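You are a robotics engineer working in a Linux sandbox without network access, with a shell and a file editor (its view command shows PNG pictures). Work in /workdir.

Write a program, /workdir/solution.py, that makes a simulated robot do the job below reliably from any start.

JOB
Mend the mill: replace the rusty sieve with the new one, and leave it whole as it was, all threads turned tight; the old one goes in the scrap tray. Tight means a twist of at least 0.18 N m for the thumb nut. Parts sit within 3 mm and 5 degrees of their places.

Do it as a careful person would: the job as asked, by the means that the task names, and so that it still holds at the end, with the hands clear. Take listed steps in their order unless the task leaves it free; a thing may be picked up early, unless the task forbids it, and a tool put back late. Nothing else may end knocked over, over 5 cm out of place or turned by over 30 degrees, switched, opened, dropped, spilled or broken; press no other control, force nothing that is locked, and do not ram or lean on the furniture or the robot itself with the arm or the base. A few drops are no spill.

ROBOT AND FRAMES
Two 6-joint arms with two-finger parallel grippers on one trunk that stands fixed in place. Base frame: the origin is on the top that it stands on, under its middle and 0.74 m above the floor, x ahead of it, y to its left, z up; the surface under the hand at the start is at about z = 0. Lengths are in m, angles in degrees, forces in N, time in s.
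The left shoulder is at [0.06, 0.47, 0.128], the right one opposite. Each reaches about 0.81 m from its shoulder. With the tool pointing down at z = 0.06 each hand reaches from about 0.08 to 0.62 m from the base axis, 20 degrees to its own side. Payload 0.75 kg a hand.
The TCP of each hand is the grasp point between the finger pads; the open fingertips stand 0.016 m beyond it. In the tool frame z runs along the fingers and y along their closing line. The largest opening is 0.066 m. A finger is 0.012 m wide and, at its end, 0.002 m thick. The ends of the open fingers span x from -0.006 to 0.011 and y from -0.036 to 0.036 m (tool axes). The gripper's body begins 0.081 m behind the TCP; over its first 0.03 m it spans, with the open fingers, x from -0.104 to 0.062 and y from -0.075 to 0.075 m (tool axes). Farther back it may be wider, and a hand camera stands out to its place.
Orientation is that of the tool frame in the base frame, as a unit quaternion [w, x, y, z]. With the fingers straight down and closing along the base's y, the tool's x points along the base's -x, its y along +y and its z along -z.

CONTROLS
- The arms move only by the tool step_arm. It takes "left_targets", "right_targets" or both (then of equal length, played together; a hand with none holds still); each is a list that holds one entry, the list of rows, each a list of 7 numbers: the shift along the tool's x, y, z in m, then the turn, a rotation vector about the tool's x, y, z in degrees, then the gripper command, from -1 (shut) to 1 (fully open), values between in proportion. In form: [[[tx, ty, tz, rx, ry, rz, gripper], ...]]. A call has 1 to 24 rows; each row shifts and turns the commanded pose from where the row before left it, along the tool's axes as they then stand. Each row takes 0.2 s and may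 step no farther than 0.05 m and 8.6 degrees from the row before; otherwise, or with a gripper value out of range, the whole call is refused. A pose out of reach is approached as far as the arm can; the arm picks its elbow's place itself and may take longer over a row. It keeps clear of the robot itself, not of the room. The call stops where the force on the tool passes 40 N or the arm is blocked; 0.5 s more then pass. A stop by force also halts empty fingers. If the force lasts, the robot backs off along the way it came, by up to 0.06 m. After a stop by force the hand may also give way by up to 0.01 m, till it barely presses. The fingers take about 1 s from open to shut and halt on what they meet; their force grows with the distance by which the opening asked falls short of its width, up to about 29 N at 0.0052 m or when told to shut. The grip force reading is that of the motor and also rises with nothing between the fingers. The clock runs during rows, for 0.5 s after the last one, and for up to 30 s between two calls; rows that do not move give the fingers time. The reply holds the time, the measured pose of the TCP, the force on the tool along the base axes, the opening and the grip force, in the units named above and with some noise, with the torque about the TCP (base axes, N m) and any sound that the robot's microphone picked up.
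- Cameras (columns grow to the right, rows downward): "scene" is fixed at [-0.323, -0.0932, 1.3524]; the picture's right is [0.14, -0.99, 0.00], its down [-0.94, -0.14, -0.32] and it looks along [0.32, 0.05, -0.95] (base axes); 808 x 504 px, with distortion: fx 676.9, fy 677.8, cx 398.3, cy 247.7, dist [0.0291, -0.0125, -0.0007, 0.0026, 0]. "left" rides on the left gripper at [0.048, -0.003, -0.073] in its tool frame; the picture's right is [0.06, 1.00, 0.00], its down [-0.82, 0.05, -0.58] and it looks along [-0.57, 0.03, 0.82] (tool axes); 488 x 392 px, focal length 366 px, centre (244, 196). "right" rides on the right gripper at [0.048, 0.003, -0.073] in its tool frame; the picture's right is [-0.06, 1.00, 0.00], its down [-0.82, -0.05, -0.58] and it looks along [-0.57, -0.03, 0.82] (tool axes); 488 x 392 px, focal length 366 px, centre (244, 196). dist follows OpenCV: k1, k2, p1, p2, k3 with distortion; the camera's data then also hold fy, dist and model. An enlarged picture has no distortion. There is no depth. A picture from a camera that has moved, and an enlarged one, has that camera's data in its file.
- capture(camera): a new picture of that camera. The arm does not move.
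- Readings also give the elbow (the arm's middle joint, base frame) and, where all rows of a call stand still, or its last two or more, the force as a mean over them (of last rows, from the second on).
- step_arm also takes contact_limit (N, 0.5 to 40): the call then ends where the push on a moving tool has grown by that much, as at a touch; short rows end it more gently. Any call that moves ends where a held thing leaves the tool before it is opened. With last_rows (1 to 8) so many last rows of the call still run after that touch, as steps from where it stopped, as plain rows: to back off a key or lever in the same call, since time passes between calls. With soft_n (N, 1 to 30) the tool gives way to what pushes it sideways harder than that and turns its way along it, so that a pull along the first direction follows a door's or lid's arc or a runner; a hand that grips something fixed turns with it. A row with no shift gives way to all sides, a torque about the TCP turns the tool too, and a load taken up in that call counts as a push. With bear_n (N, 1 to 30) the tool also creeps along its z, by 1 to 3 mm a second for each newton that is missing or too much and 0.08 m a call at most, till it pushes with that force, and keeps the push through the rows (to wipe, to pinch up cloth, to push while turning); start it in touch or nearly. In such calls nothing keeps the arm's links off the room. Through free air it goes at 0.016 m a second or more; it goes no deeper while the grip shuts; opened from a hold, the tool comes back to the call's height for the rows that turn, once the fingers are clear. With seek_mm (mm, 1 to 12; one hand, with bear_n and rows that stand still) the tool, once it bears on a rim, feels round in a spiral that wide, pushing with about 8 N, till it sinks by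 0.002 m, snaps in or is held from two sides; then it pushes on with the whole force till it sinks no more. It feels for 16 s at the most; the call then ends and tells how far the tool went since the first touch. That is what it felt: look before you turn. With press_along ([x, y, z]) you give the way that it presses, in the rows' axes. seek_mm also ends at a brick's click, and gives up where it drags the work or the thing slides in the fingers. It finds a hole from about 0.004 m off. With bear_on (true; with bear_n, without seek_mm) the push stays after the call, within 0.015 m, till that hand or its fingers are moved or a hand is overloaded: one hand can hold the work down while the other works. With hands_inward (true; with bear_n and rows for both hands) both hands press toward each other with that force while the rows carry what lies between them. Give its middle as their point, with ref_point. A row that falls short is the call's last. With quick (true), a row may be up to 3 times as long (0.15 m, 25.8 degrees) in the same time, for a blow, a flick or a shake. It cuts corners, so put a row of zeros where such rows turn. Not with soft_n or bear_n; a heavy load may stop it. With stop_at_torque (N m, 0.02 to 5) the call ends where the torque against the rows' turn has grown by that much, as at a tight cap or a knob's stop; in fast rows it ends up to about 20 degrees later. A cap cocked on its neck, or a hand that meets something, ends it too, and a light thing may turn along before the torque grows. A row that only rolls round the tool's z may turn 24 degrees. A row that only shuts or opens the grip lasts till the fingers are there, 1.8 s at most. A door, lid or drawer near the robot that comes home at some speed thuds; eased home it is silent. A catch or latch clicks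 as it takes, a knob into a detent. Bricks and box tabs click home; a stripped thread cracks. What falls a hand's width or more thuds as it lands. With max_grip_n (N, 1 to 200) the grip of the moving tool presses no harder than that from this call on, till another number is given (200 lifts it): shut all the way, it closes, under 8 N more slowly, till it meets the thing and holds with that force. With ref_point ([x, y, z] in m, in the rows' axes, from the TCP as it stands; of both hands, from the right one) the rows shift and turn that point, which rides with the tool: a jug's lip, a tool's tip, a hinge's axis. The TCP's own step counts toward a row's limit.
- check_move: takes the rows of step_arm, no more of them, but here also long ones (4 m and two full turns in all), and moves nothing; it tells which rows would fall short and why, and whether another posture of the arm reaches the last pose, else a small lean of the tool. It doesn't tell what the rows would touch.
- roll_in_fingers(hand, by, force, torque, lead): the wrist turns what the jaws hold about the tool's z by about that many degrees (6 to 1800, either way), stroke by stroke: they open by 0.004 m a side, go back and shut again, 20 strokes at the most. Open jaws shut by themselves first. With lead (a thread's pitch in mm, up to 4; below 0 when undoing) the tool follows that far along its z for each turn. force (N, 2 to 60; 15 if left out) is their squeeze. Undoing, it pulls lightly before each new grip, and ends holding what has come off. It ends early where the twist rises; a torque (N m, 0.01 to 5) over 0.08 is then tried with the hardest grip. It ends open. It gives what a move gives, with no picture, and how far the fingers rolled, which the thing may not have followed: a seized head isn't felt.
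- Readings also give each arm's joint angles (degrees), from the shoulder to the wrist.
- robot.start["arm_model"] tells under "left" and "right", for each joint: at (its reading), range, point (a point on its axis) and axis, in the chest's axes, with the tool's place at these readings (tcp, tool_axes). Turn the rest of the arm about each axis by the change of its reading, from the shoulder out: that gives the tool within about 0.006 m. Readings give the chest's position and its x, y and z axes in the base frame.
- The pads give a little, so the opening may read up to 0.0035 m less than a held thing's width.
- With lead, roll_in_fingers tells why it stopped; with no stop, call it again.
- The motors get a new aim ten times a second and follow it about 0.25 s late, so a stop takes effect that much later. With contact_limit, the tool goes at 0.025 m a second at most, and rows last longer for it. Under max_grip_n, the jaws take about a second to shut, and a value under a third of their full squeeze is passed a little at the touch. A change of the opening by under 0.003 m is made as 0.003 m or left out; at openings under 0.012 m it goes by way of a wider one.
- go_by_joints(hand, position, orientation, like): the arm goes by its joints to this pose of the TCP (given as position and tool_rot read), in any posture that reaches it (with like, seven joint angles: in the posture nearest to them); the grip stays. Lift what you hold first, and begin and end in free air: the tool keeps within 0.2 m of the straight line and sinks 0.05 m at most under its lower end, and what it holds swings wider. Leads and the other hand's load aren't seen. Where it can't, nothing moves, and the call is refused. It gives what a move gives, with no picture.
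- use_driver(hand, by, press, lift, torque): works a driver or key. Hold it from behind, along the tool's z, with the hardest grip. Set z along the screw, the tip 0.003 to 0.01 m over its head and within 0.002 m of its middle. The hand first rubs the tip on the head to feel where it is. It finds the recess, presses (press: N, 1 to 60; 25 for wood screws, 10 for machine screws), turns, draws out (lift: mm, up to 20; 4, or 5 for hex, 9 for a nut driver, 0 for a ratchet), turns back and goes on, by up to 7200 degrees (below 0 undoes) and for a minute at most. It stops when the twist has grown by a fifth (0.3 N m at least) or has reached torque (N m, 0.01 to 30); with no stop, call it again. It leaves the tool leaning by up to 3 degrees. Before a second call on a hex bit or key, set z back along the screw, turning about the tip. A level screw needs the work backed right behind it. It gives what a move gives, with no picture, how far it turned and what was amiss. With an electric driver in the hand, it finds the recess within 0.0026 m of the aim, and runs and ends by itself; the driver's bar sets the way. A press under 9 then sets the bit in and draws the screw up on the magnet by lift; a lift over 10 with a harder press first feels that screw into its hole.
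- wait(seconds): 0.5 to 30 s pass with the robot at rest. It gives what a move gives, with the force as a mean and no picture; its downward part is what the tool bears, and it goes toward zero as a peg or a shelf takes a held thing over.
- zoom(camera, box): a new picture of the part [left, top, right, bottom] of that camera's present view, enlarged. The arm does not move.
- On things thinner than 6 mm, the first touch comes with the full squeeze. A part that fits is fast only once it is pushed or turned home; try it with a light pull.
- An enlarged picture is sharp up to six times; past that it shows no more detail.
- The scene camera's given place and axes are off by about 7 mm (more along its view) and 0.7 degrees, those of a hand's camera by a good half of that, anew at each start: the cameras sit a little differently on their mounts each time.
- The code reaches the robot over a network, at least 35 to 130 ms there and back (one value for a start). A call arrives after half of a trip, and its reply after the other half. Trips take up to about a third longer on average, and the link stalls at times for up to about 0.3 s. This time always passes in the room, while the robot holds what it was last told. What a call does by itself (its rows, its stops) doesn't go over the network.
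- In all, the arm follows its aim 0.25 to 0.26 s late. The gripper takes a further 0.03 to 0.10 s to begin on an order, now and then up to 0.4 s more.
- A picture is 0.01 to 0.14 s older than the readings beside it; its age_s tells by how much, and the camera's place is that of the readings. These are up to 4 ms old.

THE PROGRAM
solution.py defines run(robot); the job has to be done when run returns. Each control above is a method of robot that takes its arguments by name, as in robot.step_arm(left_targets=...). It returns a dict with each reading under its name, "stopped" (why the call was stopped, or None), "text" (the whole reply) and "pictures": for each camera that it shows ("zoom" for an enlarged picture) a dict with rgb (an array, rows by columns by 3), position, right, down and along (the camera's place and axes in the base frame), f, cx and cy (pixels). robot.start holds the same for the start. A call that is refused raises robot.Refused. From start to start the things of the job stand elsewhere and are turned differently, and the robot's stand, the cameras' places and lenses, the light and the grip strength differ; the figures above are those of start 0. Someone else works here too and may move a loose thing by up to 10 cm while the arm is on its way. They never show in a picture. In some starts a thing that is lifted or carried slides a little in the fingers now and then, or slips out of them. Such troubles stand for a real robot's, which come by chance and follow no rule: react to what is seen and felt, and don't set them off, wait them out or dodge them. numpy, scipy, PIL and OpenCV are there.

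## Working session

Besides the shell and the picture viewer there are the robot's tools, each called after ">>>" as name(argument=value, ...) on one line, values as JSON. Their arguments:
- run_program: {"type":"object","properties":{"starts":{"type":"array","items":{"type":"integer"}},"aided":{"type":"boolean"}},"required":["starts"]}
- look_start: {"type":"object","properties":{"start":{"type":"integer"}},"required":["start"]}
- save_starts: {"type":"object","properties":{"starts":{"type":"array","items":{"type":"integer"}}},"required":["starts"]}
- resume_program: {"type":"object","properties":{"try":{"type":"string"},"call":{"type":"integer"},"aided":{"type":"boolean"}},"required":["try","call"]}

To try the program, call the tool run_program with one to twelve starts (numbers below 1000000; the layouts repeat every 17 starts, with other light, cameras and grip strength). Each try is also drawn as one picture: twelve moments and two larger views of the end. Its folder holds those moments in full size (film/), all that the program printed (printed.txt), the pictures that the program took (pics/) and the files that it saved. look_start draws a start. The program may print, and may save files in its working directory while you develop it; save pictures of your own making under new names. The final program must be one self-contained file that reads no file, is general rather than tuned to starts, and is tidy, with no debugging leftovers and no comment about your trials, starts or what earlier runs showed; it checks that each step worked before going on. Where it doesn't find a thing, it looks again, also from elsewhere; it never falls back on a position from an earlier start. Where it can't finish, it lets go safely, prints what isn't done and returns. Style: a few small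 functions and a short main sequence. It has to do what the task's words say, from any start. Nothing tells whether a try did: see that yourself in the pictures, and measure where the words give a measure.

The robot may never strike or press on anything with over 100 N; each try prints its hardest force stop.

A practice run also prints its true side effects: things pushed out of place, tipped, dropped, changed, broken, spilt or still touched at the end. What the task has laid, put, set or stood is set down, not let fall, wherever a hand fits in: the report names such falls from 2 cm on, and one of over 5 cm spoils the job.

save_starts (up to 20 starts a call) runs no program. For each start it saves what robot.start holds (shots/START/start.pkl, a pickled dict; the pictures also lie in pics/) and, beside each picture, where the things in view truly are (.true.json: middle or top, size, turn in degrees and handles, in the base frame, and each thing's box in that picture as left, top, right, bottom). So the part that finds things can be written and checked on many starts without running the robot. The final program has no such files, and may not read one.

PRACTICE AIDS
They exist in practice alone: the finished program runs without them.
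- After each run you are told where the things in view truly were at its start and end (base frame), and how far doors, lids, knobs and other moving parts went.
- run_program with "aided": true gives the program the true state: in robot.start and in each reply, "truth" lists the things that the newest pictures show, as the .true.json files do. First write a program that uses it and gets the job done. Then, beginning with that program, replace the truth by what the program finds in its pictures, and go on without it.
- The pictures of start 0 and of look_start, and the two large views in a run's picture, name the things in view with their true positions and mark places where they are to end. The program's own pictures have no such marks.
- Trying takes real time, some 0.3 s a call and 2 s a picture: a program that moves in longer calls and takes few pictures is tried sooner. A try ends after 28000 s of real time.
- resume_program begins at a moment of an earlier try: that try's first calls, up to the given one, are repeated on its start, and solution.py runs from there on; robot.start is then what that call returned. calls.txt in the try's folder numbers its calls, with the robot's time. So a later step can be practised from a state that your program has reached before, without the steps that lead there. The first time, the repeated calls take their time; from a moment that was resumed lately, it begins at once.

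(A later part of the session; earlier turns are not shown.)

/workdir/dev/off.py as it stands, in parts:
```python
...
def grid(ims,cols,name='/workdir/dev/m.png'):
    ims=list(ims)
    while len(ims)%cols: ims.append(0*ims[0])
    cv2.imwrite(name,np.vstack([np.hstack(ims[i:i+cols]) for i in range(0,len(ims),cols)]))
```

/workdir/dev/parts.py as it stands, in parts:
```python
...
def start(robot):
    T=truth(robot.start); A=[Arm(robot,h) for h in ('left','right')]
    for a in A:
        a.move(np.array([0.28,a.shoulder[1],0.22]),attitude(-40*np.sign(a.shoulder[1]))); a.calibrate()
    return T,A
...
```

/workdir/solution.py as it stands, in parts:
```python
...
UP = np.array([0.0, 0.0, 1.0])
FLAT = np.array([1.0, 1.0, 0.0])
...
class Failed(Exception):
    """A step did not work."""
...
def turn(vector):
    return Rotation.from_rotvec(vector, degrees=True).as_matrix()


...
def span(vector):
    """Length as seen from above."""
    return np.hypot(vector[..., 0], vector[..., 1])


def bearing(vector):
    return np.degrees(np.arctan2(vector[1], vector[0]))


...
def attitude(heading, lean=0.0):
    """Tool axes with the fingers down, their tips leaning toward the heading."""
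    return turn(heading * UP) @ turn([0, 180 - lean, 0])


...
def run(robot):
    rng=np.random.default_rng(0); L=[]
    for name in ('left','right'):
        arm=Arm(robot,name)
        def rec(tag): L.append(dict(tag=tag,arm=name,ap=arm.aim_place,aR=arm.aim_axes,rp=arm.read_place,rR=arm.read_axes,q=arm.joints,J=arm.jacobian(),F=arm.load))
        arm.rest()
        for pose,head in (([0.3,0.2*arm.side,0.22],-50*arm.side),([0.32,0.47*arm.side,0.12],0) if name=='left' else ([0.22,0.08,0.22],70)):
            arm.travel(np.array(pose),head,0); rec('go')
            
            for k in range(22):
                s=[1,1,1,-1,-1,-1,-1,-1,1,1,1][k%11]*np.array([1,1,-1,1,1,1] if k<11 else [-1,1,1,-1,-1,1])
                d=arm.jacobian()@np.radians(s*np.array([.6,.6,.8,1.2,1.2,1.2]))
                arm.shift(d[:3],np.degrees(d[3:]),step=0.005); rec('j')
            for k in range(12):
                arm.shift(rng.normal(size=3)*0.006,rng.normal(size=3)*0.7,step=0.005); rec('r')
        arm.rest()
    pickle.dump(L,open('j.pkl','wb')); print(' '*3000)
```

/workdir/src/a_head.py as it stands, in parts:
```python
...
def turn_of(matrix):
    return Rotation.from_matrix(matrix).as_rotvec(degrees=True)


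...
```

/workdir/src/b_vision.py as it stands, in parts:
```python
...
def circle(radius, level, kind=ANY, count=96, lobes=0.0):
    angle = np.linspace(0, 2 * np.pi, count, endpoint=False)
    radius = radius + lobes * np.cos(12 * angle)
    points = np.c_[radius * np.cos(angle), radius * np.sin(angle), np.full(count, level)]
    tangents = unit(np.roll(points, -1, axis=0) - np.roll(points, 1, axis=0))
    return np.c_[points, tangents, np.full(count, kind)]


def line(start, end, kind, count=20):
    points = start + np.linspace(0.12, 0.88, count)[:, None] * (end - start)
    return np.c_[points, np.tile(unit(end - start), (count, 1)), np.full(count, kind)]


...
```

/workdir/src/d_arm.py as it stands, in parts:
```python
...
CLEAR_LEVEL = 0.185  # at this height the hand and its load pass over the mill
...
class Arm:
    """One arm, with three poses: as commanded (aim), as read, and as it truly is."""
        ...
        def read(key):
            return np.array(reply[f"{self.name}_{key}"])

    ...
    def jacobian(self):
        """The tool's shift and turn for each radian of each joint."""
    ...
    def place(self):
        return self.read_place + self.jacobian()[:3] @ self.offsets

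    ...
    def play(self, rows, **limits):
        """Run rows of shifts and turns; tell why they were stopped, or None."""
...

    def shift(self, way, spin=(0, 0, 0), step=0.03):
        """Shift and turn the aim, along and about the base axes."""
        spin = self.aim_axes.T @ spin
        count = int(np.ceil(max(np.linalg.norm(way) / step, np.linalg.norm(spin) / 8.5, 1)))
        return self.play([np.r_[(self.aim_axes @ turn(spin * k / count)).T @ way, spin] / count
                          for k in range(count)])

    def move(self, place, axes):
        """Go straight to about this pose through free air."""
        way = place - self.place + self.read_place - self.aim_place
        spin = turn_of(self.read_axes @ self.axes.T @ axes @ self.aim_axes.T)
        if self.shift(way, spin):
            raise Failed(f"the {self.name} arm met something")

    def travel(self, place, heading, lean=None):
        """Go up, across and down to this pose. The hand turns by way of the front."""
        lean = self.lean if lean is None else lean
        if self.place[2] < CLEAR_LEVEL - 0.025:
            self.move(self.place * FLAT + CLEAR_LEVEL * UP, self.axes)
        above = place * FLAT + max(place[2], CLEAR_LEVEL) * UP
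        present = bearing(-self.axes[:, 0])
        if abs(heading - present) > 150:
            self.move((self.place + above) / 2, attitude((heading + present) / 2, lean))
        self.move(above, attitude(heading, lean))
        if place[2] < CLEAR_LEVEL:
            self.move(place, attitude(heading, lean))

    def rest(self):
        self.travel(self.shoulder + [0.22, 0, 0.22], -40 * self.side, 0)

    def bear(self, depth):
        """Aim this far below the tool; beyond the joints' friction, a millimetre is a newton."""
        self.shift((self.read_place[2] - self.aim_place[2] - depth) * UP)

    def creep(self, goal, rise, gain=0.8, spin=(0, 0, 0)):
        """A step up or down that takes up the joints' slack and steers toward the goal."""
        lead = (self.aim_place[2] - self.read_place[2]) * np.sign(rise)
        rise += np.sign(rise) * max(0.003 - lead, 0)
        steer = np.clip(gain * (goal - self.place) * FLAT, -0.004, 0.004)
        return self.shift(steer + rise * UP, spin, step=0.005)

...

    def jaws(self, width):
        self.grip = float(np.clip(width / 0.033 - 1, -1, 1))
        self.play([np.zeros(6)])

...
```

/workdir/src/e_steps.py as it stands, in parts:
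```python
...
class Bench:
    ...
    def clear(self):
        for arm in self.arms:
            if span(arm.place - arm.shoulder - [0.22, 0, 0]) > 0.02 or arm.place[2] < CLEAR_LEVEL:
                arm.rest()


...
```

```bash
cd /workdir && cat > dev/j2.py <<'EOF'
exec(open('dev/off.py').read())
rows=[]
for s in (0,1,2,8):
    L=pickle.load(open('runs/015_start%d/j.pkl'%s,'rb'))
    segs=[i for i,e in enumerate(L) if e['tag']=='go']+[len(L)]
    for a,b in zip(segs,segs[1:]):
        S=L[a:b]
        E=np.array([np.degrees(np.linalg.solve(e['J'],np.r_[e['ap']-e['rp'],np.radians(turn_of(e['aR']@e['rR'].T))])) for e in S])
        T=np.array([-e['J'].T@e['F'] for e in S])
        D=np.array([np.degrees(np.linalg.solve((e['J']+p['J'])/2,np.r_[e['rp']-p['rp'],np.radians(turn_of(e['rR']@p['rR'].T))])) for p,e in zip(S,S[1:])])
        out='%d %5s q1 %5.1f'%(s,S[0]['arm'],S[0]['q'][1])
        for j in range(6):
            up=T[1:,j][D[:,j]>0.15]; dn=T[1:,j][D[:,j]<-0.15]
            k,c=np.polyfit(E[:,j],T[:,j],1)
            out+=' | k%.2f r%.2f %.2f/%.2f±%.2f'%(k,np.std(T[:,j]-k*E[:,j]-c),up.mean(),dn.mean(),(up.std()+dn.std())/2)
        print(out)
        if len(rows)<6*4:
          for j in range(6):
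            im=np.full((200,240,3),255,np.uint8); cv2.line(im,(120,0),(120,200),(200,200,200)); cv2.line(im,(0,100),(240,100),(200,200,200))
            for d,e in zip(D[:,j],T[1:,j]): cv2.circle(im,(int(120+d*50),int(100-e*(30 if j<3 else 200))),2,(0,0,255),-1)
            cv2.rectangle(im,(0,0),(239,199),(0,0,0)); rows.append(im)
grid(rows,6)
EOF
python3 dev/j2.py
```

```text
0  left q1  -0.5 | k1.05 r0.18 0.17/-0.13±0.18 | k0.44 r1.28 0.29/-0.48±1.27 | k6.39 r1.34 2.88/-2.99±1.71 | k0.59 r0.14 0.17/-0.10±0.14 | k-2.40 r1.50 -0.72/1.35±1.18 | k0.07 r0.02 0.03/-0.02±0.02
0  left q1 -15.0 | k0.67 r0.17 0.11/-0.19±0.14 | k0.37 r1.04 0.29/-0.35±1.06 | k5.62 r1.58 2.64/-2.93±1.59 | k0.90 r0.18 0.13/-0.21±0.18 | k-1.45 r1.33 -0.12/0.93±1.23 | k0.02 r0.04 0.03/-0.01±0.04
0 right q1  -1.2 | k0.72 r0.29 0.26/-0.29±0.21 | k0.44 r1.42 0.10/-1.74±1.37 | k5.13 r1.65 3.06/-3.69±1.29 | k0.74 r0.19 0.22/-0.14±0.18 | k-1.82 r1.51 -0.85/1.11±1.28 | k0.10 r0.03 0.03/-0.04±0.02
0 right q1  48.8 | k-0.12 r0.41 0.34/-0.19±0.27 | k-0.00 r2.15 -1.50/-0.04±2.04 | k0.00 r3.74 2.20/-2.29±2.99 | k0.00 r0.16 0.17/-0.10±0.10 | k-0.00 r3.42 -1.78/2.64±2.65 | k0.00 r0.04 0.04/-0.02±0.03
1  left q1  -0.7 | k1.07 r0.19 0.20/-0.22±0.21 | k0.44 r1.38 0.28/-0.72±1.25 | k6.29 r1.26 3.68/-2.74±1.40 | k0.50 r0.22 0.19/-0.14±0.19 | k-3.60 r1.47 -0.55/1.49±1.38 | k0.09 r0.03 0.03/-0.03±0.02
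1  left q1 -15.5 | k0.89 r0.16 0.22/-0.20±0.14 | k0.46 r1.09 0.38/-0.34±1.11 | k6.53 r1.27 3.42/-3.17±1.00 | k1.03 r0.21 0.22/-0.22±0.20 | k-1.91 r1.37 -0.04/0.90±1.33 | k0.08 r0.04 0.03/-0.02±0.03
1 right q1  -0.5 | k1.08 r0.25 0.21/-0.25±0.21 | k0.64 r1.31 0.48/-0.78±1.33 | k6.76 r1.26 2.42/-2.93±2.17 | k0.75 r0.18 0.22/-0.21±0.13 | k-2.71 r1.36 -1.06/1.12±1.13 | k0.06 r0.03 0.02/-0.02±0.03
1 right q1  49.3 | k0.36 r0.33 0.24/-0.29±0.25 | k-0.00 r2.11 -1.10/0.07±2.01 | k0.00 r3.20 1.50/-1.73±2.81 | k0.00 r0.17 0.13/-0.13±0.11 | k-0.00 r2.95 -1.27/1.81±2.57 | k-0.00 r0.05 0.03/-0.03±0.04
2  left q1  -0.8 | k1.35 r0.22 0.34/-0.27±0.18 | k0.52 r1.32 0.22/-0.55±1.17 | k7.06 r1.57 3.55/-3.35±1.08 | k0.85 r0.22 0.27/-0.21±0.17 | k-2.86 r1.66 -0.76/1.45±1.24 | k0.10 r0.03 0.03/-0.03±0.02
2  left q1 -15.2 | k0.78 r0.26 0.30/-0.22±0.16 | k0.36 r1.02 0.18/-0.29±1.00 | k6.40 r1.19 3.25/-2.85±1.32 | k0.80 r0.26 0.23/-0.29±0.19 | k-2.42 r1.36 -0.54/0.87±1.23 | k0.03 r0.04 0.03/-0.02±0.04
2 right q1  -0.5 | k1.31 r0.19 0.21/-0.19±0.16 | k0.61 r1.39 0.18/-1.21±1.38 | k6.59 r1.39 3.24/-3.47±1.03 | k0.80 r0.16 0.24/-0.17±0.13 | k-2.10 r1.47 -0.98/0.92±1.28 | k0.10 r0.03 0.03/-0.03±0.02
2 right q1  48.7 | k0.37 r0.26 0.16/-0.23±0.20 | k-0.01 r1.84 -0.83/0.32±1.86 | k0.00 r3.34 2.41/-1.75±2.84 | k0.03 r0.14 0.10/-0.13±0.10 | k-0.01 r3.25 -1.53/2.78±2.52 | k-0.01 r0.05 0.04/-0.03±0.04
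8  left q1  -0.1 | k1.41 r0.21 0.31/-0.28±0.16 | k0.59 r1.32 0.15/-0.17±1.16 | k7.15 r1.29 3.49/-3.21±0.96 | k0.86 r0.18 0.22/-0.19±0.16 | k-3.19 r1.27 -0.79/1.25±1.04 | k0.10 r0.02 0.03/-0.02±0.02
8  left q1 -15.3 | k0.94 r0.21 0.25/-0.27±0.12 | k0.34 r1.04 0.07/-0.31±1.07 | k6.12 r1.11 2.58/-3.00±1.48 | k0.98 r0.21 0.19/-0.26±0.21 | k-1.45 r1.21 -0.43/0.82±1.04 | k0.02 r0.05 0.03/-0.02±0.05
8 right q1  -0.5 | k1.29 r0.23 0.24/-0.31±0.16 | k0.63 r1.48 0.19/-1.34±1.48 | k6.13 r1.43 2.99/-3.70±1.47 | k0.69 r0.20 0.25/-0.19±0.17 | k-2.64 r1.44 -1.28/0.72±1.28 | k0.08 r0.03 0.03/-0.03±0.03
8 right q1  48.6 | k1.15 r0.35 0.32/-0.37±0.26 | k-0.00 r2.10 -1.18/0.95±1.77 | k0.00 r3.56 2.84/-2.30±2.76 | k0.06 r0.20 0.17/-0.18±0.12 | k-0.01 r3.31 -1.69/2.91±2.55 | k-0.00 r0.06 0.02/-0.04±0.05
```

View /workdir/dev/m.png

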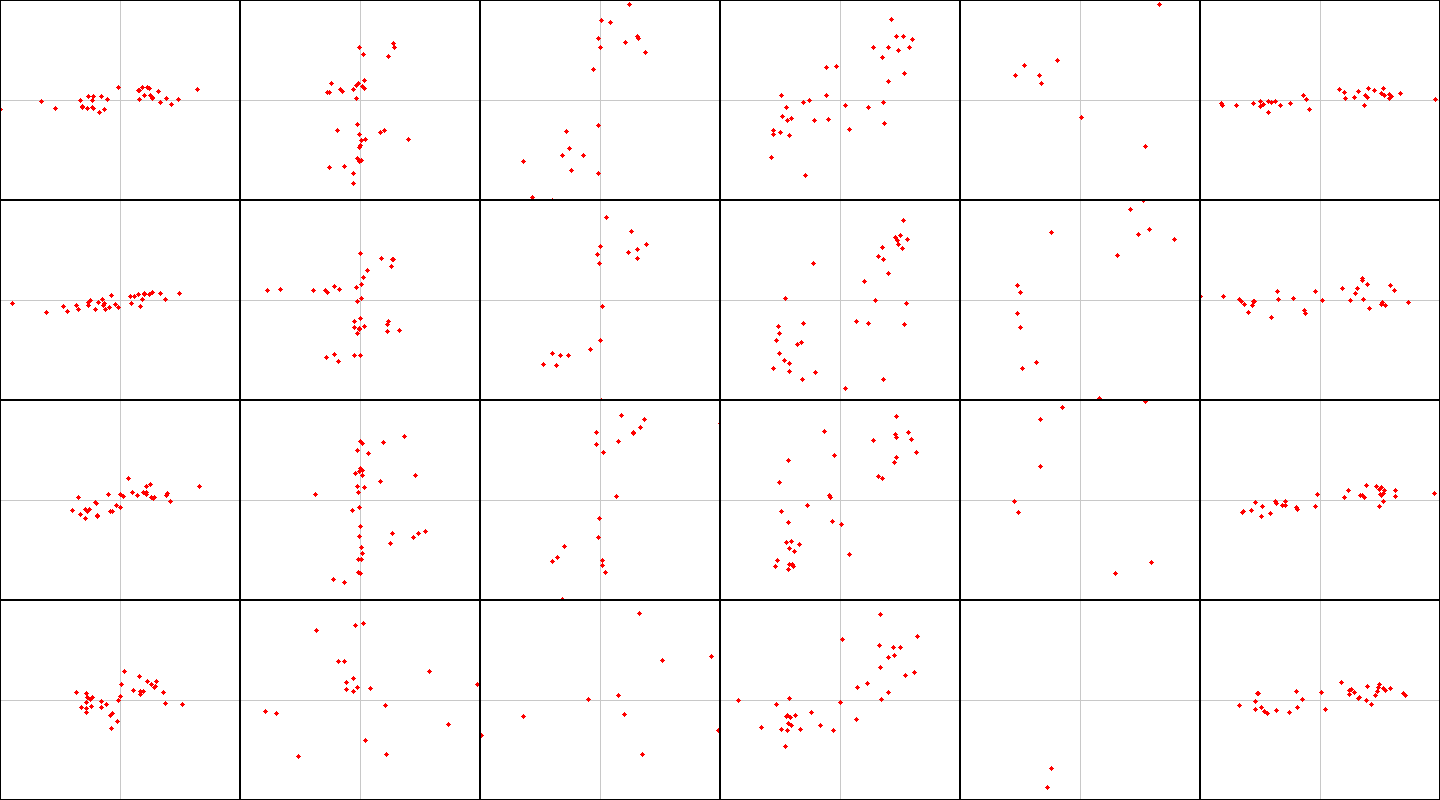

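```bash
cd /workdir && cat > dev/j3.py <<'EOF'
exec(open('dev/off.py').read())
for s in (0,2):
    L=pickle.load(open('runs/015_start%d/j.pkl'%s,'rb'))
    segs=[i for i,e in enumerate(L) if e['tag']=='go']+[len(L)]
    for a,b in list(zip(segs,segs[1:])):
        S=L[a:b]
        E=np.array([np.degrees(np.linalg.solve(e['J'],np.r_[e['ap']-e['rp'],np.radians(turn_of(e['aR']@e['rR'].T))])) for e in S])
        if S[0]['q'][1]>40:
            print(S[0]['q'],S[0]['rp'],S[0]['ap']); print(E[::4]); continue
        X=np.array([np.r_[-e['J'][:3,[1,2]].T@e['F'][:3], -e['J'][3:,4]@e['F'][3:],1] for e in S])
        print(s,S[0]['arm'],S[0]['q'], S[0]['J'][3:,[1,2,4]].T@S[0]['J'][3:,4], np.abs(X).max(0))
        for j in (1,2,4):
            c=np.linalg.lstsq(X,E[:,j],rcond=None)[0]; print('   ',j,c,np.std(E[:,j]-X@c).round(2),E[:,j].std().round(2))
EOF
python3 dev/j3.py
```

```text
0 left [48.2 -0.5  0.  92.   0.1 88.4 -1.8] [1. 1. 1.] [3.09 4.88 0.33 1.  ]
    1 [ 0.74 -0.29  0.88  0.07] 0.14 0.74
    2 [ 0.06  0.09 -0.2   0.02] 0.16 0.46
    4 [ 0.02  0.01  0.98 -0.09] 0.17 0.28
0 left [ -0.3 -15.    0.  126.5   0.9  67.9  -0.8] [1. 1. 1.] [2.33 4.69 0.34 1.  ]
    1 [ 0.65 -0.25  0.54  0.07] 0.13 0.56
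    2 [ 0.24  0.06  0.16 -0.28] 0.14 0.46
    4 [-0.11  0.01  0.37 -0.02] 0.09 0.24
0 right [47.6 -1.2  0.  92.5  0.2 88.3 -2.2] [1. 1. 1.] [3.16 5.68 0.43 1.  ]
    1 [ 0.69 -0.31  0.59  0.25] 0.18 0.79
    2 [ 0.16  0.09  0.17 -0.18] 0.23 0.57
    4 [-0.01  0.02  0.8   0.08] 0.2 0.33
[ 70.8  48.8   0.   14.6  -1.3 116.3   4.7] [0.24 0.03 0.22] [0.22 0.08 0.22]
[[    3.19   116.54  -232.66    -0.08   116.42    -3.7 ]
 [    2.46   598.47 -1205.35     9.59   607.09    16.03]
 [    2.77  1460.99 -2949.26   -43.38  1484.84   -99.59]
 [    2.68    62.16  -123.29     0.82    60.99    -1.49]
 [    2.73   121.79  -245.11     0.36   122.63    -3.97]
 [    3.15    40.96   -85.29     2.61    42.62    -1.66]
 [    3.45    14.96   -33.15     2.66    15.92    -2.57]
 [    3.87    17.86   -35.19     2.15    17.32    -2.57]
 [    3.31    71.17  -142.18     0.13    71.      -7.73]]
2 left [48.1 -0.8  0.  92.3  0.2 88.1 -2. ] [1. 1. 1.] [2.92 5.21 0.32 1.  ]
    1 [ 0.65 -0.29  0.34  0.28] 0.16 0.79
    2 [ 0.11  0.08  0.16 -0.21] 0.16 0.43
    4 [-0.01  0.    0.63  0.12] 0.18 0.25
2 left [ -0.6 -15.2   0.  126.7   1.2  67.8  -1.4] [1. 1. 1.] [2.24 4.71 0.33 1.  ]
    1 [ 0.77 -0.29  0.48 -0.11] 0.17 0.7
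    2 [ 0.14  0.09  0.09 -0.22] 0.12 0.46
    4 [ 0.05 -0.02  0.8   0.13] 0.16 0.27
2 right [48.2 -0.5  0.  91.8  0.1 88.5 -1.8] [1. 1. 1.] [3.25 5.26 0.39 1.  ]
    1 [ 0.65 -0.3   0.41  0.12] 0.14 0.73
    2 [ 0.12  0.07  0.01 -0.07] 0.12 0.45
    4 [-0.05  0.01  0.68  0.  ] 0.16 0.31
[ 70.7  48.7   0.   15.1  -1.6 116.7   4.8] [0.24 0.03 0.21] [0.22 0.08 0.22]
[[   3.27  101.99 -203.7     0.11  101.22   -3.96]
 [   2.92   77.37 -154.87    2.14   76.92    1.04]
 [   3.06   43.29  -88.71    0.16   43.53   -3.8 ]
 [   3.05   64.55 -128.15    0.74   63.46   -1.75]
 [   3.35  132.11 -264.42    0.23  132.18   -3.81]
 [   3.26   93.41 -189.37    2.85   94.85    0.03]
 [   3.72   15.4   -33.58    2.28   16.12   -2.  ]
 [   3.86   18.7   -36.28    1.84   17.88   -2.01]
 [   3.31  162.55 -326.27   -2.79  163.62  -12.7 ]]
```

```bash
cd /workdir && cp -r src dev/src_013 && python3 - <<'EOF'
s=open('src/d_arm.py').read()
a=s.index('    def shift(self'); b=s.index('    def jaws(self')
new='''    def shift(self, way, spin=(0, 0, 0), step=0.03):
        """Shift and turn the aim, along and about the base axes."""
        spin = self.aim_axes.T @ spin
        count = int(np.ceil(max(np.linalg.norm(way) / step, np.linalg.norm(spin) / 8.5, 1)))
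        return self.play([np.r_[(self.aim_axes @ turn(spin * k / count)).T @ way, spin] / count
                          for k in range(count)])

    def joint_turns(self, way, spin):
        return np.linalg.lstsq(self.jacobian(), np.r_[way, np.radians(spin)], rcond=0.005)[0]

    def turns_to(self, place, axes):
        return self.joint_turns(place - self.read_place, turn_of(axes @ self.read_axes.T))

    def friction(self):
        """How far the aim of each joint has to lead before the joint follows."""
        return np.radians([0.15, 2.5 * span(self.read_place - self.shoulder), 0.43, 0.19, 0.25, 0.2])

    def reckon_aim(self, old_place, old_axes, most):
        """Correct the record of the aim: a joint that has just turned trails it by its friction."""
        went, friction = -self.turns_to(old_place, old_axes), self.friction()
        lead, sense = self.turns_to(self.aim_place, self.aim_axes), np.sign(went)
        turned = abs(went) > 0.004 + 0.25 * np.linalg.norm(self.read_place - old_place)
        lead = np.where(turned, sense * np.maximum(sense * lead, friction), lead)
        gap = self.jacobian() @ np.clip(lead, -most * friction, most * friction)
        self.aim_place = self.read_place + gap[:3]
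        self.aim_axes = turn(np.degrees(gap[3:])) @ self.read_axes

    def move(self, place, axes):
        """Go straight to about this pose through free air."""
        for _ in range(2):
            way = place - self.place + self.read_place - self.aim_place
            spin = turn_of(self.read_axes @ self.axes.T @ axes @ self.aim_axes.T)
            before = self.read_place, self.read_axes
            if self.shift(way, spin):
                raise Failed(f"the {self.name} arm met something")
            self.reckon_aim(*before, most=1)
            if np.linalg.norm(place - self.place) < 0.015 and np.linalg.norm(turn_of(axes.T @ self.axes)) < 2.5:
                return

    def travel(self, place, heading, lean=None):
        """Go up, across and down to this pose. The hand turns by way of the front."""
        lean = self.lean if lean is None else lean
        if self.place[2] < CLEAR_LEVEL - 0.025:
            self.move(self.place * FLAT + CLEAR_LEVEL * UP, self.axes)
        above = place * FLAT + max(place[2], CLEAR_LEVEL) * UP
        present = bearing(-self.axes[:, 0])
        if abs(heading - present) > 150:
            self.move((self.place + above) / 2, attitude((heading + present) / 2, lean))
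        self.move(above, attitude(heading, lean))
        if place[2] < CLEAR_LEVEL:
            self.move(place, attitude(heading, lean))

    def rest(self):
        self.travel(self.shoulder + [0.22, 0, 0.22], -40 * self.side, 0)

    def bear(self, depth):
        """Aim this far below the tool; beyond the joints' friction, a millimetre is a newton."""
        self.shift((self.read_place[2] - self.aim_place[2] - depth) * UP)

    def relax(self):
        self.shift(self.read_place - self.aim_place, turn_of(self.read_axes @ self.aim_axes.T))

    def creep(self, goal, axes, rise):
        """A step up or down that steers toward the goal and allows for the joints' friction."""
        way = np.clip(0.8 * (goal - self.place) * FLAT, -0.004, 0.004) + rise * UP
        spin = turn_of(axes @ self.axes.T)
        turns = self.joint_turns(way, spin - np.clip(spin, -0.4, 0.4))
        sense = np.sign(turns) * (abs(turns) > 0.08 * self.friction())
        lead = sense * self.turns_to(self.aim_place, self.aim_axes)
        step = self.jacobian() @ (turns + sense * np.maximum(0.65 * self.friction() - lead, 0))
        before = self.read_place, self.read_axes
        stopped = self.shift(step[:3], np.degrees(step[3:]), step=0.005)
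        self.reckon_aim(*before, most=10)
        return stopped

    def rise(self, height):
        """Go straight up."""
        goal, axes = self.place + height * UP, self.axes
        for _ in range(20):
            left = goal[2] - self.place[2]
            if left < 0.003:
                return
            if self.creep(goal, axes, min(left + 0.001, 0.012)):
                break
        raise Failed(f"the {self.name} arm is held back")

    def sink(self, goal, axes, beyond=0.0):
        """Go down to the goal in ever shorter steps, and that far beyond it, or till a touch."""
        for _ in range(30):
            level = self.place[2]
            left = level - goal[2]
            if left + beyond < 0.0008:
                return
            step = min(np.clip(left / 2, 0.002, 0.012), left + beyond)
            if self.creep(goal, axes, -step) or (self.push > 15 and level - self.place[2] < 0.4 * step):
                return

    def settle(self, goal, axes):
        """Come exactly to a goal in free air, below the hand or close to it."""
        self.sink(goal, axes)
        for attempt in range(12):
            way = goal - self.place
            if span(way) < 0.0007 + 0.00007 * attempt and abs(way[2]) < 0.0012 + 0.0001 * attempt:
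                return
            if self.push > 20 or self.creep(goal, axes, np.clip(0.8 * way[2], -0.002, 0.01)):
                break
        raise Failed(f"the {self.name} hand does not get to its place")

'''
open('src/d_arm.py','w').write(s[:a]+new+s[b:])
EOF
cat > dev/exp_joint.py <<'EOF'


import pickle
def run(robot):
    rng=np.random.default_rng(0); L=[]; H=[]
    _c=Arm.creep
    def creep(arm,goal,*a):
        r=_c(arm,goal,*a); H.append('%.1f,%.1f,%.1f'%(*(arm.place-goal)*1e3,)); return r
    Arm.creep=creep
    def out(t): print(t,' '.join(H)); H.clear()
    for name,poses in (('left',(([0.3,0.16,0.21],-50,0),([0.2,-0.04,0.21],-70,10))),('right',(([0.32,-0.47,0.1],0,0),([0.2,-0.03,0.21],70,0)))):
        arm=Arm(robot,name)
        arm.rest()
        if name=='left': Arm(robot,'right').rest(); start=robot.wait(seconds=0.5)
        else: pass
        for pose,head,lean in poses:
            pose=np.array(pose); axes=attitude(head,lean)
            arm.travel(pose,head,lean); print('POSE',name,pose,arm.joints)
            g=pose-0.03*UP
            for k in range(2):
                arm.settle(g,axes); out('down')
                for k in range(3):
                    try: arm.settle(g+rng.uniform(-1,1,3)*0.0025,axes)
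                    except Failed: H.append('FAIL')
                    out('nudge')
                arm.rise(0.03); out('rise')
        arm.rest()
        if name=='left': robot.start.update({k:v for k,v in start.items() if k.startswith('right')})
    print(' '*3000)
EOF
python3 - <<'EOF'
s=open('/workdir/dev/exp_joint.py').read()
s=s.replace("    for name,poses in","    arms={n:Arm(robot,n) for n in ('left','right')}\n    for a in arms.values(): a.rest()\n    for name,poses in")
s=s.replace("""        arm=Arm(robot,name)
        arm.rest()
        if name=='left': Arm(robot,'right').rest(); start=robot.wait(seconds=0.5)
        else: pass
""","        arm=arms[name]\n").replace("        if name=='left': robot.start.update({k:v for k,v in start.items() if k.startswith('right')})\n","")
open('/workdir/dev/exp_joint.py','w').write(s)
EOF
cat src/[a-d]_*.py dev/exp_joint.py > solution.py
```

```text
(no output)
```

>>> run_program(starts=[0,1,8], aided=true)

```text
start 0: the program ran to its end; ended at 195 s after 164 calls; force stops 0; side effects: none; picture: runs/016_start0/film.png
truly, at the start (base frame, m): food mill bowl middle [0.192, 0.122, 0.046], turned -80.0 degrees; new sieve middle [0.018, -0.193, 0.012], turned -113.0 degrees; paddle crank middle [0.198, 0.06, 0.088], turned -100.0 degrees; thumb nut middle [0.202, 0.073, 0.091], turned -80.0 degrees; rusty sieve middle [0.202, 0.073, 0.048], turned -80.0 degrees; scrap top [0.203, -0.269, 0.004], turned -87.0 degrees; food mill leaflet middle [0.493, 0.033, 0.133], turned -88.0 degrees; scrap tray middle [0.203, -0.269, 0.011], turned -87.0 degrees
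truly, at the end (base frame, m): food mill bowl middle [0.192, 0.122, 0.046], turned -80.0 degrees; new sieve middle [0.018, -0.193, 0.012], turned -113.0 degrees; paddle crank middle [0.198, 0.06, 0.088], turned -100.0 degrees; thumb nut middle [0.202, 0.073, 0.091], turned -80.0 degrees; rusty sieve middle [0.202, 0.073, 0.048], turned -80.0 degrees; scrap top [0.203, -0.269, 0.004], turned -87.0 degrees; canning jar middle [0.51, 0.58, 0.059], turned -101.0 degrees; scrap tray middle [0.203, -0.269, 0.011], turned -87.0 degrees; canning jar middle [0.54, 0.47, 0.059], turned -76.0 degrees

start 1: the program ran to its end; ended at 176 s after 164 calls; force stops 0; side effects: none; picture: runs/016_start1/film.png
truly, at the start (base frame, m): food mill bowl middle [0.2, -0.124, 0.046], turned 99.0 degrees; new sieve middle [0.277, 0.17, 0.012], turned 75.0 degrees; paddle crank middle [0.197, -0.062, 0.088], turned 79.0 degrees; thumb nut middle [0.192, -0.076, 0.091], turned 99.0 degrees; rusty sieve middle [0.192, -0.076, 0.048], turned 99.0 degrees; scrap top [0.043, 0.176, 0.004], turned 86.0 degrees; scrap tray middle [0.043, 0.176, 0.011], turned 86.0 degrees
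truly, at the end (base frame, m): food mill bowl middle [0.2, -0.124, 0.046], turned 99.0 degrees; new sieve middle [0.277, 0.17, 0.012], turned 75.0 degrees; paddle crank middle [0.197, -0.062, 0.088], turned 79.0 degrees; thumb nut middle [0.192, -0.076, 0.091], turned 99.0 degrees; rusty sieve middle [0.192, -0.076, 0.048], turned 99.0 degrees; scrap top [0.043, 0.176, 0.004], turned 86.0 degrees; scrap tray middle [0.043, 0.176, 0.011], turned 86.0 degrees

start 8: the program ran to its end; ended at 150 s after 140 calls; force stops 0; side effects: none; picture: runs/016_start8/film.png
truly, at the start (base frame, m): food mill bowl middle [0.189, 0.027, 0.046], turned -94.0 degrees; new sieve middle [0.028, -0.201, 0.012], turned -95.0 degrees; paddle crank middle [0.179, -0.034, 0.088], turned -114.0 degrees; thumb nut middle [0.186, -0.022, 0.091], turned -94.0 degrees; rusty sieve middle [0.186, -0.022, 0.048], turned -94.0 degrees; scrap top [0.217, -0.237, 0.004], turned -81.0 degrees; canning jar middle [0.54, 0.47, 0.059], turned -76.0 degrees; canning jar middle [0.51, 0.58, 0.059], turned -101.0 degrees; scrap tray middle [0.217, -0.237, 0.011], turned -81.0 degrees; food mill leaflet middle [0.494, -0.067, 0.133], turned -95.0 degrees
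truly, at the end (base frame, m): food mill bowl middle [0.189, 0.027, 0.046], turned -94.0 degrees; new sieve middle [0.028, -0.201, 0.012], turned -95.0 degrees; paddle crank middle [0.179, -0.034, 0.088], turned -114.0 degrees; thumb nut middle [0.186, -0.022, 0.091], turned -94.0 degrees; rusty sieve middle [0.186, -0.022, 0.048], turned -94.0 degrees; scrap top [0.217, -0.237, 0.004], turned -81.0 degrees; canning jar middle [0.51, 0.58, 0.059], turned -101.0 degrees; canning jar middle [0.54, 0.47, 0.059], turned -76.0 degrees; scrap tray middle [0.217, -0.237, 0.011], turned -81.0 degrees
```

```bash
cd /workdir && for s in 0 1; do cut -c1-200 runs/016_start$s/printed.txt | grep -v '^ *$'; done; grep -c FAIL runs/016_start8/printed.txt
```

```text
POSE left [0.3  0.16 0.21] [52.1  5.8  0.  86.3 -0.3 87.8  2.2]
down 0.6,0.7,20.2 -1.4,-1.5,9.1 -0.4,0.2,5.8 0.1,0.5,2.5 0.8,-0.3,0.5 0.7,0.3,-0.8
nudge -0.5,-0.0,1.2 1.5,1.4,0.8 0.2,0.5,0.7
nudge -1.1,-0.6,-4.4 0.0,-1.0,1.2 1.0,0.2,0.6 0.9,0.4,0.4 0.1,-0.1,0.5
nudge -1.0,0.6,2.5 0.4,-0.0,1.6 0.5,0.3,0.2
rise -0.7,0.4,-18.6 0.1,-0.8,-7.0 0.1,-0.7,-0.2
down 1.2,0.5,18.4 -0.9,-1.7,11.6 -0.6,-0.7,5.0 -0.1,-0.3,3.5 0.0,0.4,2.8 0.3,-0.1,0.4
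nudge 0.3,-0.2,0.6
nudge -0.4,2.0,0.2 -0.4,0.4,0.2
nudge 0.9,-2.5,-0.4 -0.1,-0.9,-0.0 -0.4,-0.3,-0.0
rise 0.6,0.1,-19.0 0.1,-0.6,-7.4 -0.1,0.0,1.2
POSE left [ 0.2  -0.04  0.21] [75.1 28.3  0.  52.8 -1.3 89.   5.3]
down 0.1,-0.6,22.6 0.8,-0.4,12.2 0.2,-0.9,6.2 0.1,-0.4,2.7 -0.3,0.7,0.1 -0.9,-0.2,0.3 0.3,-0.1,4.4 1.6,-0.4,3.1 0.3,-0.1,-1.0
nudge 0.4,0.3,0.8
nudge 0.1,1.1,-3.9 -1.6,-0.1,0.4 -1.6,-0.3,0.5 0.7,-2.9,1.9 -0.1,-0.6,-2.7 -0.5,1.6,-0.2 -0.1,0.1,1.6
nudge -0.6,1.0,2.1 1.3,-1.7,0.4 2.1,-0.5,-0.5 -0.3,0.1,-0.4
rise -0.3,0.2,-15.3 -0.2,0.1,-1.4
down -1.4,-2.0,20.9 1.3,0.3,11.0 1.8,0.9,2.3 0.9,0.3,1.5 0.9,0.1,0.8 -1.2,-0.4,-1.5 0.2,0.4,-1.2
nudge 0.2,-0.0,3.0 0.5,-0.3,-0.7
nudge 1.0,0.8,1.8 -0.5,0.3,2.1 -1.2,-0.0,-2.0 -1.1,1.2,0.9 0.5,0.9,2.7 0.1,-0.7,1.5 -0.5,-0.1,0.7
nudge -2.5,0.6,-1.9 -2.6,-0.2,3.8 0.5,-1.3,1.5 -0.5,-0.1,-1.8 -0.8,0.8,-0.4 -0.8,-0.2,2.4 -0.7,-1.6,0.4 -0.0,0.6,-0.4
rise -0.5,-0.6,-18.4 -0.3,0.3,-6.0 0.9,1.1,3.7
POSE right [ 0.32 -0.47  0.1 ] [ -0.2 -13.4   0.  128.8   0.   63.7   0.2]
down 1.7,0.1,21.2 0.0,0.4,11.4 -1.2,0.4,6.1 0.0,0.5,3.1 0.7,0.4,1.1 0.3,0.2,-0.1
nudge -0.4,0.5,-1.3
nudge 1.1,0.0,2.4 1.9,-0.6,1.4 0.4,0.5,0.2
nudge -0.1,-0.1,0.7
rise -0.3,-0.6,-18.3 0.6,-1.0,-7.5 0.3,0.5,0.5
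down 2.1,0.2,21.4 0.3,-0.2,9.7 -0.8,-0.3,4.9 -0.2,-0.1,2.5 0.1,0.5,0.8
nudge 0.2,0.3,-0.7
nudge 2.8,-0.9,-1.0 -0.3,-0.3,0.1
nudge 0.1,0.3,3.2 0.4,0.2,2.2 -0.4,-0.3,0.3
rise -1.4,-0.5,-19.0 0.8,-0.1,-7.5 -0.4,1.4,0.7
POSE right [ 0.2  -0.03  0.21] [72.3 21.5  0.  63.6 -1.  95.3  2.7]
down 0.0,2.3,16.7 -0.9,-0.7,8.1 -1.7,0.2,4.6 -0.9,0.7,2.7 0.3,0.1,0.3
nudge -0.8,0.2,-1.8 -1.0,-0.7,1.8 -0.8,0.6,1.8 -0.8,0.0,-0.6
nudge -0.4,0.5,1.3 -0.7,-0.8,-3.1 -0.4,-1.0,1.2 0.0,0.3,2.3 0.5,-0.1,-2.7 -1.8,1.1,1.7 -0.4,0.6,-1.2
nudge 0.8,-0.6,-2.1 0.4,-1.0,-1.5 -0.1,-0.5,0.0
rise -0.1,0.7,-17.2 0.6,0.0,-2.2
down 0.7,0.6,16.4 0.9,-0.8,6.0 -0.4,0.1,5.5 -0.3,0.1,2.1 0.5,0.4,1.7 0.9,-0.7,-2.9 0.4,-0.4,3.2 0.7,0.7,2.8 -0.6,1.1,-0.3 -1.5,-1.3,-0.4 -0.1,-0.7,-0.3
nudge 
nudge 0.3,-1.9,0.9 -0.2,-0.1,0.3
nudge 0.3,1.1,0.6 0.5,1.0,-0.8 0.1,-0.2,-0.5
rise -1.1,-0.7,-17.5 0.0,-0.2,-3.6 0.3,0.5,2.4
POSE left [0.3  0.16 0.21] [52.3  5.5  0.  86.3 -0.8 87.9  2.3]
down 0.4,-1.5,20.6 -0.3,-0.9,9.4 -0.7,-0.4,5.4 -0.7,-0.2,3.2 0.1,-0.7,1.2 0.5,-0.2,0.0
nudge -1.7,-0.1,-0.3 -2.0,-0.6,-0.7 -1.1,-1.3,-0.1 -0.2,0.2,-2.0 0.1,-0.2,-0.7
nudge -0.2,-0.9,-3.5 -1.4,-0.8,0.0 -1.4,-0.7,1.0 0.7,-1.6,1.1 0.7,-1.0,0.0 0.1,0.2,-0.1
nudge -0.9,0.9,2.0 -0.6,0.5,1.4 0.6,-1.1,-0.2 -0.6,-0.7,-0.1 -0.7,-0.6,-0.1 -0.5,-0.2,-0.1
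rise 0.5,0.5,-19.8 -1.3,-0.7,-8.3 -0.4,-1.7,1.3
down 0.2,-1.1,20.6 -0.3,-0.2,11.3 -0.1,0.3,6.5 0.0,-0.2,4.7 -1.3,-0.2,2.5 -0.8,-0.9,0.8 0.5,0.1,-0.7
nudge 0.4,0.4,0.5
nudge -0.2,2.3,-2.0 0.5,-0.1,0.4
nudge 0.8,-2.0,-2.0 0.0,-1.1,-0.2 -0.8,0.1,-0.1
rise -0.1,0.3,-19.3 -0.8,-0.5,-6.6 -0.6,-0.9,0.8
POSE left [ 0.2  -0.04  0.21] [75.2 28.1  0.  52.7 -1.3 89.   5.1]
down 0.3,-2.1,26.3 -0.5,0.0,14.9 -0.5,-0.4,9.0 0.4,-0.5,1.0 -0.2,0.9,-2.2 -1.0,1.4,0.7 -1.6,0.0,2.0 -1.3,-1.2,-0.8 -0.5,-0.1,-0.9
nudge 0.4,-1.2,1.8 0.2,-0.6,-1.6 -0.4,-0.7,0.9 -0.4,-1.4,2.3 0.3,1.1,1.6 0.0,-2.1,2.2 -0.4,-0.5,1.9 -0.4,-0.2,0.8
nudge -0.4,0.8,-3.6 0.3,-1.1,2.0 0.1,-0.6,-0.6
nudge -2.5,-0.4,0.8 -0.8,-0.1,0.2
rise 0.4,0.8,-20.4 0.1,0.4,-7.8 -0.6,0.0,1.4
down -0.8,-1.1,20.0 -0.4,-0.3,10.9 -0.1,0.2,4.5 0.4,0.2,3.6 0.6,0.2,1.7 0.0,0.1,0.1
nudge -2.4,-0.0,2.1 -0.4,-0.4,2.6 0.6,-0.5,-2.5 0.4,0.5,-0.2
nudge 1.2,-0.4,3.6 0.1,1.0,3.2 -0.9,-0.2,1.1 -0.7,-0.4,-0.1 -0.6,-0.4,-0.3 -0.6,-0.4,-0.5
nudge -0.0,1.1,-2.6 -0.1,0.8,-1.1
rise -0.2,-0.6,-17.7 -0.4,0.0,-3.1 -0.1,0.3,3.3
POSE right [ 0.32 -0.47  0.1 ] [ 0.000e+00 -1.350e+01  0.000e+00  1.288e+02  4.000e-01  6.380e+01
 -1.000e-01]
down 1.5,0.1,23.1 0.2,-0.3,11.2 0.4,0.8,5.8 0.5,0.7,2.8 -0.3,0.4,0.8
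nudge 0.1,-0.1,-0.5
nudge 0.8,0.3,1.1 0.9,-0.2,0.4 -0.6,0.0,-0.9
nudge -0.7,0.4,0.6 0.4,-0.2,1.3
rise -0.4,-0.9,-19.8 0.4,-0.7,-9.0 -0.2,0.3,0.8
down 1.2,-0.2,21.9 0.5,0.1,10.6 -0.1,-0.5,5.0 0.2,-0.9,2.4 0.0,-0.3,0.8
nudge -0.1,-0.6,-0.7
nudge 1.1,-0.4,-1.7 -0.3,-0.1,-0.9
nudge -1.4,0.2,2.8 0.2,-0.8,0.7 0.4,-0.9,-0.3 -0.8,0.4,-0.5 -1.2,-0.6,-0.4 0.2,-0.5,0.4
rise 0.4,0.3,-20.0 0.1,-0.7,-8.0 0.8,-0.8,1.0
POSE right [ 0.2  -0.03  0.21] [72.7 20.3  0.  65.8 -1.1 93.9  2.9]
down -0.1,1.4,19.1 0.6,0.4,6.0 -0.1,0.1,3.1 -0.2,-0.3,1.4 0.0,-0.5,0.3
nudge -0.2,0.6,0.1
nudge -1.4,0.0,-0.1 -0.7,-0.6,1.4 0.1,1.3,3.6 0.4,0.4,0.2
nudge 0.4,-0.5,-1.3
rise -0.8,-0.4,-19.5 -0.6,0.0,-7.9 -0.7,-0.1,2.0
down -0.2,-0.5,19.0 -0.5,-0.5,9.4 0.4,0.2,5.6 -0.6,0.5,2.7 -0.7,0.1,-0.6 -0.6,0.1,0.2
nudge -0.5,-0.1,-1.4 0.2,-0.5,-0.7
nudge -0.3,-1.6,3.4 0.3,0.1,3.6 -0.2,1.4,-0.0 -0.3,-0.5,-2.5 0.0,-0.1,1.9 0.4,0.3,0.1
nudge 0.2,0.6,-2.2 -0.5,-1.0,0.6 0.1,-0.2,1.4
rise 0.2,-0.1,-20.7 0.0,0.1,-6.3 -0.2,0.2,1.6
0
```

```bash
cd /workdir && python3 - <<'EOF'
s=open('src/d_arm.py').read()
a=s.index('        turns = self.joint_turns(way, spin - np.clip'); b=s.index('        before = self.read_place, self.read_axes\n        stopped')
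s=s[:a]+'''        turns = self.joint_turns(way, spin - np.clip(spin, -0.6, 0.6))
        lead = np.sign(turns) * self.turns_to(self.aim_place, self.aim_axes)
        slack = np.clip(0.7 * self.friction() - lead, 0, KK * abs(turns))
        step = self.jacobian() @ (turns + np.sign(turns) * slack)
'''+s[b:]
s=s.replace("np.degrees(step[3:]), step=0.005)","np.degrees(step[3:]), step=ST(step))")
open('dev/d_try.py','w').write(s)
s=open('dev/exp_joint.py').read()
s=s.replace("            for k in range(2):\n","""            for k in range(6):
                global KK,ST
                KK=[0,1.5,4][k%3]; ST=(lambda s:0.005) if k<3 else (lambda s:min(0.004,np.linalg.norm(s[:3])/2.9+1e-6))
                print('CFG',k)
""").replace("for k in range(3):","for k in range(2):").replace("arm.settle(g,axes); out('down')","arm.sink(g,axes); out('down')")
open('dev/exp_joint2.py','w').write(s)
EOF
cat src/[a-c]_*.py dev/d_try.py dev/exp_joint2.py > solution.py; cat > dev/j4.py <<'EOF'
import sys,glob,numpy as np,collections
D=collections.defaultdict(lambda:collections.defaultdict(list))
for f in glob.glob('runs/%s_start*/printed.txt'%sys.argv[1]):
    for l in open(f):
        w=l.split()
        if not w: continue
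        if w[0]=='CFG': c=w[1]
        elif w[0] in('down','nudge','rise'):
            P=np.array([list(map(float,x.split(','))) for x in w[1:] if x!='FAIL']).reshape(-1,3); r=np.hypot(P[:,0],P[:,1])
            if w[0]=='down': D[c]['dn_first'].append(r[0]); D[c]['dn_last']+=list(r[-2:]); D[c]['dn_z'].append(abs(P[-1,2]))
            if w[0]=='nudge': D[c]['n_steps'].append(len(P)); D[c]['n_minz'].append(-min(list(P[:,2])+[0])); D[c]['fail'].append('FAIL' in w)
            if w[0]=='rise': D[c]['rise'].append(r.max())
for c in sorted(D): print(c,' '.join('%s %.2f/%.1f'%(k,np.mean(v),np.max(v)) for k,v in D[c].items()))
EOF
```

```text
(no output)
```

>>> run_program(starts=[0,1,2,8,14], aided=true)

```text
start 0: the program ran to its end; ended at 461 s after 384 calls; force stops 0; side effects: none; picture: runs/017_start0/film.png
truly, at the start (base frame, m): food mill bowl middle [0.192, 0.122, 0.046], turned -80.0 degrees; new sieve middle [0.018, -0.193, 0.012], turned -113.0 degrees; paddle crank middle [0.198, 0.06, 0.088], turned -100.0 degrees; thumb nut middle [0.202, 0.073, 0.091], turned -80.0 degrees; rusty sieve middle [0.202, 0.073, 0.048], turned -80.0 degrees; scrap top [0.203, -0.269, 0.004], turned -87.0 degrees; food mill leaflet middle [0.493, 0.033, 0.133], turned -88.0 degrees; scrap tray middle [0.203, -0.269, 0.011], turned -87.0 degrees
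truly, at the end (base frame, m): food mill bowl middle [0.192, 0.122, 0.046], turned -80.0 degrees; new sieve middle [0.018, -0.193, 0.012], turned -113.0 degrees; paddle crank middle [0.198, 0.06, 0.088], turned -100.0 degrees; thumb nut middle [0.202, 0.073, 0.091], turned -80.0 degrees; rusty sieve middle [0.202, 0.073, 0.048], turned -80.0 degrees; scrap top [0.203, -0.269, 0.004], turned -87.0 degrees; canning jar middle [0.51, 0.58, 0.059], turned -101.0 degrees; scrap tray middle [0.203, -0.269, 0.011], turned -87.0 degrees; canning jar middle [0.54, 0.47, 0.059], turned -76.0 degrees

start 1: the program ran to its end; ended at 434 s after 395 calls; force stops 0; side effects: none; picture: runs/017_start1/film.png
truly, at the start (base frame, m): food mill bowl middle [0.2, -0.124, 0.046], turned 99.0 degrees; new sieve middle [0.277, 0.17, 0.012], turned 75.0 degrees; paddle crank middle [0.197, -0.062, 0.088], turned 79.0 degrees; thumb nut middle [0.192, -0.076, 0.091], turned 99.0 degrees; rusty sieve middle [0.192, -0.076, 0.048], turned 99.0 degrees; scrap top [0.043, 0.176, 0.004], turned 86.0 degrees; scrap tray middle [0.043, 0.176, 0.011], turned 86.0 degrees
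truly, at the end (base frame, m): food mill bowl middle [0.2, -0.124, 0.046], turned 99.0 degrees; new sieve middle [0.277, 0.17, 0.012], turned 75.0 degrees; paddle crank middle [0.197, -0.062, 0.088], turned 79.0 degrees; thumb nut middle [0.192, -0.076, 0.091], turned 99.0 degrees; rusty sieve middle [0.192, -0.076, 0.048], turned 99.0 degrees; scrap top [0.043, 0.176, 0.004], turned 86.0 degrees; scrap tray middle [0.043, 0.176, 0.011], turned 86.0 degrees

start 2: the program ran to its end; ended at 439 s after 382 calls; force stops 0; side effects: none; picture: runs/017_start2/film.png
truly, at the start (base frame, m): food mill bowl middle [0.207, 0.104, 0.046], turned -104.0 degrees; new sieve middle [0.045, -0.201, 0.012], turned -122.0 degrees; paddle crank middle [0.186, 0.046, 0.088], turned -124.0 degrees; thumb nut middle [0.195, 0.056, 0.091], turned -104.0 degrees; rusty sieve middle [0.195, 0.056, 0.048], turned -104.0 degrees; scrap top [0.243, -0.245, 0.004], turned -73.0 degrees; food mill leaflet middle [0.464, 0.045, 0.133], turned -93.0 degrees; scrap tray middle [0.243, -0.245, 0.011], turned -73.0 degrees
truly, at the end (base frame, m): food mill bowl middle [0.207, 0.104, 0.046], turned -104.0 degrees; new sieve middle [0.045, -0.201, 0.012], turned -122.0 degrees; paddle crank middle [0.186, 0.046, 0.088], turned -124.0 degrees; thumb nut middle [0.195, 0.056, 0.091], turned -104.0 degrees; rusty sieve middle [0.195, 0.056, 0.048], turned -104.0 degrees; scrap top [0.243, -0.245, 0.004], turned -73.0 degrees; scrap tray middle [0.243, -0.245, 0.011], turned -73.0 degrees

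start 8: the program ran to its end; ended at 410 s after 372 calls; force stops 0; side effects: none; picture: runs/017_start8/film.png
truly, at the start (base frame, m): food mill bowl middle [0.189, 0.027, 0.046], turned -94.0 degrees; new sieve middle [0.028, -0.201, 0.012], turned -95.0 degrees; paddle crank middle [0.179, -0.034, 0.088], turned -114.0 degrees; thumb nut middle [0.186, -0.022, 0.091], turned -94.0 degrees; rusty sieve middle [0.186, -0.022, 0.048], turned -94.0 degrees; scrap top [0.217, -0.237, 0.004], turned -81.0 degrees; canning jar middle [0.54, 0.47, 0.059], turned -76.0 degrees; canning jar middle [0.51, 0.58, 0.059], turned -101.0 degrees; scrap tray middle [0.217, -0.237, 0.011], turned -81.0 degrees; food mill leaflet middle [0.494, -0.067, 0.133], turned -95.0 degrees
truly, at the end (base frame, m): food mill bowl middle [0.189, 0.027, 0.046], turned -94.0 degrees; new sieve middle [0.028, -0.201, 0.012], turned -95.0 degrees; paddle crank middle [0.179, -0.034, 0.088], turned -114.0 degrees; thumb nut middle [0.186, -0.022, 0.091], turned -94.0 degrees; rusty sieve middle [0.186, -0.022, 0.048], turned -94.0 degrees; scrap top [0.217, -0.237, 0.004], turned -81.0 degrees; canning jar middle [0.51, 0.58, 0.059], turned -101.0 degrees; canning jar middle [0.54, 0.47, 0.059], turned -76.0 degrees; scrap tray middle [0.217, -0.237, 0.011], turned -81.0 degrees

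start 14: the program ran to its end; ended at 431 s after 371 calls; force stops 0; side effects: none; picture: runs/017_start14/film.png
truly, at the start (base frame, m): food mill bowl middle [0.201, -0.067, 0.046], turned -99.0 degrees; new sieve middle [-0.006, -0.271, 0.012], turned -88.0 degrees; paddle crank middle [0.187, -0.127, 0.088], turned -119.0 degrees; thumb nut middle [0.195, -0.116, 0.091], turned -99.0 degrees; rusty sieve middle [0.195, -0.116, 0.048], turned -99.0 degrees; scrap top [0.225, -0.345, 0.004], turned -70.0 degrees; scrap tray middle [0.225, -0.345, 0.011], turned -70.0 degrees; canning jar middle [0.51, 0.48, 0.059], turned -101.0 degrees; canning jar middle [0.54, 0.37, 0.059], turned -76.0 degrees
truly, at the end (base frame, m): food mill bowl middle [0.201, -0.067, 0.046], turned -99.0 degrees; new sieve middle [-0.006, -0.271, 0.012], turned -88.0 degrees; paddle crank middle [0.187, -0.127, 0.088], turned -119.0 degrees; thumb nut middle [0.195, -0.116, 0.091], turned -99.0 degrees; rusty sieve middle [0.195, -0.116, 0.048], turned -99.0 degrees; scrap top [0.225, -0.345, 0.004], turned -70.0 degrees; scrap tray middle [0.225, -0.345, 0.011], turned -70.0 degrees; canning jar middle [0.51, 0.48, 0.059], turned -101.0 degrees; canning jar middle [0.54, 0.37, 0.059], turned -76.0 degrees
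```

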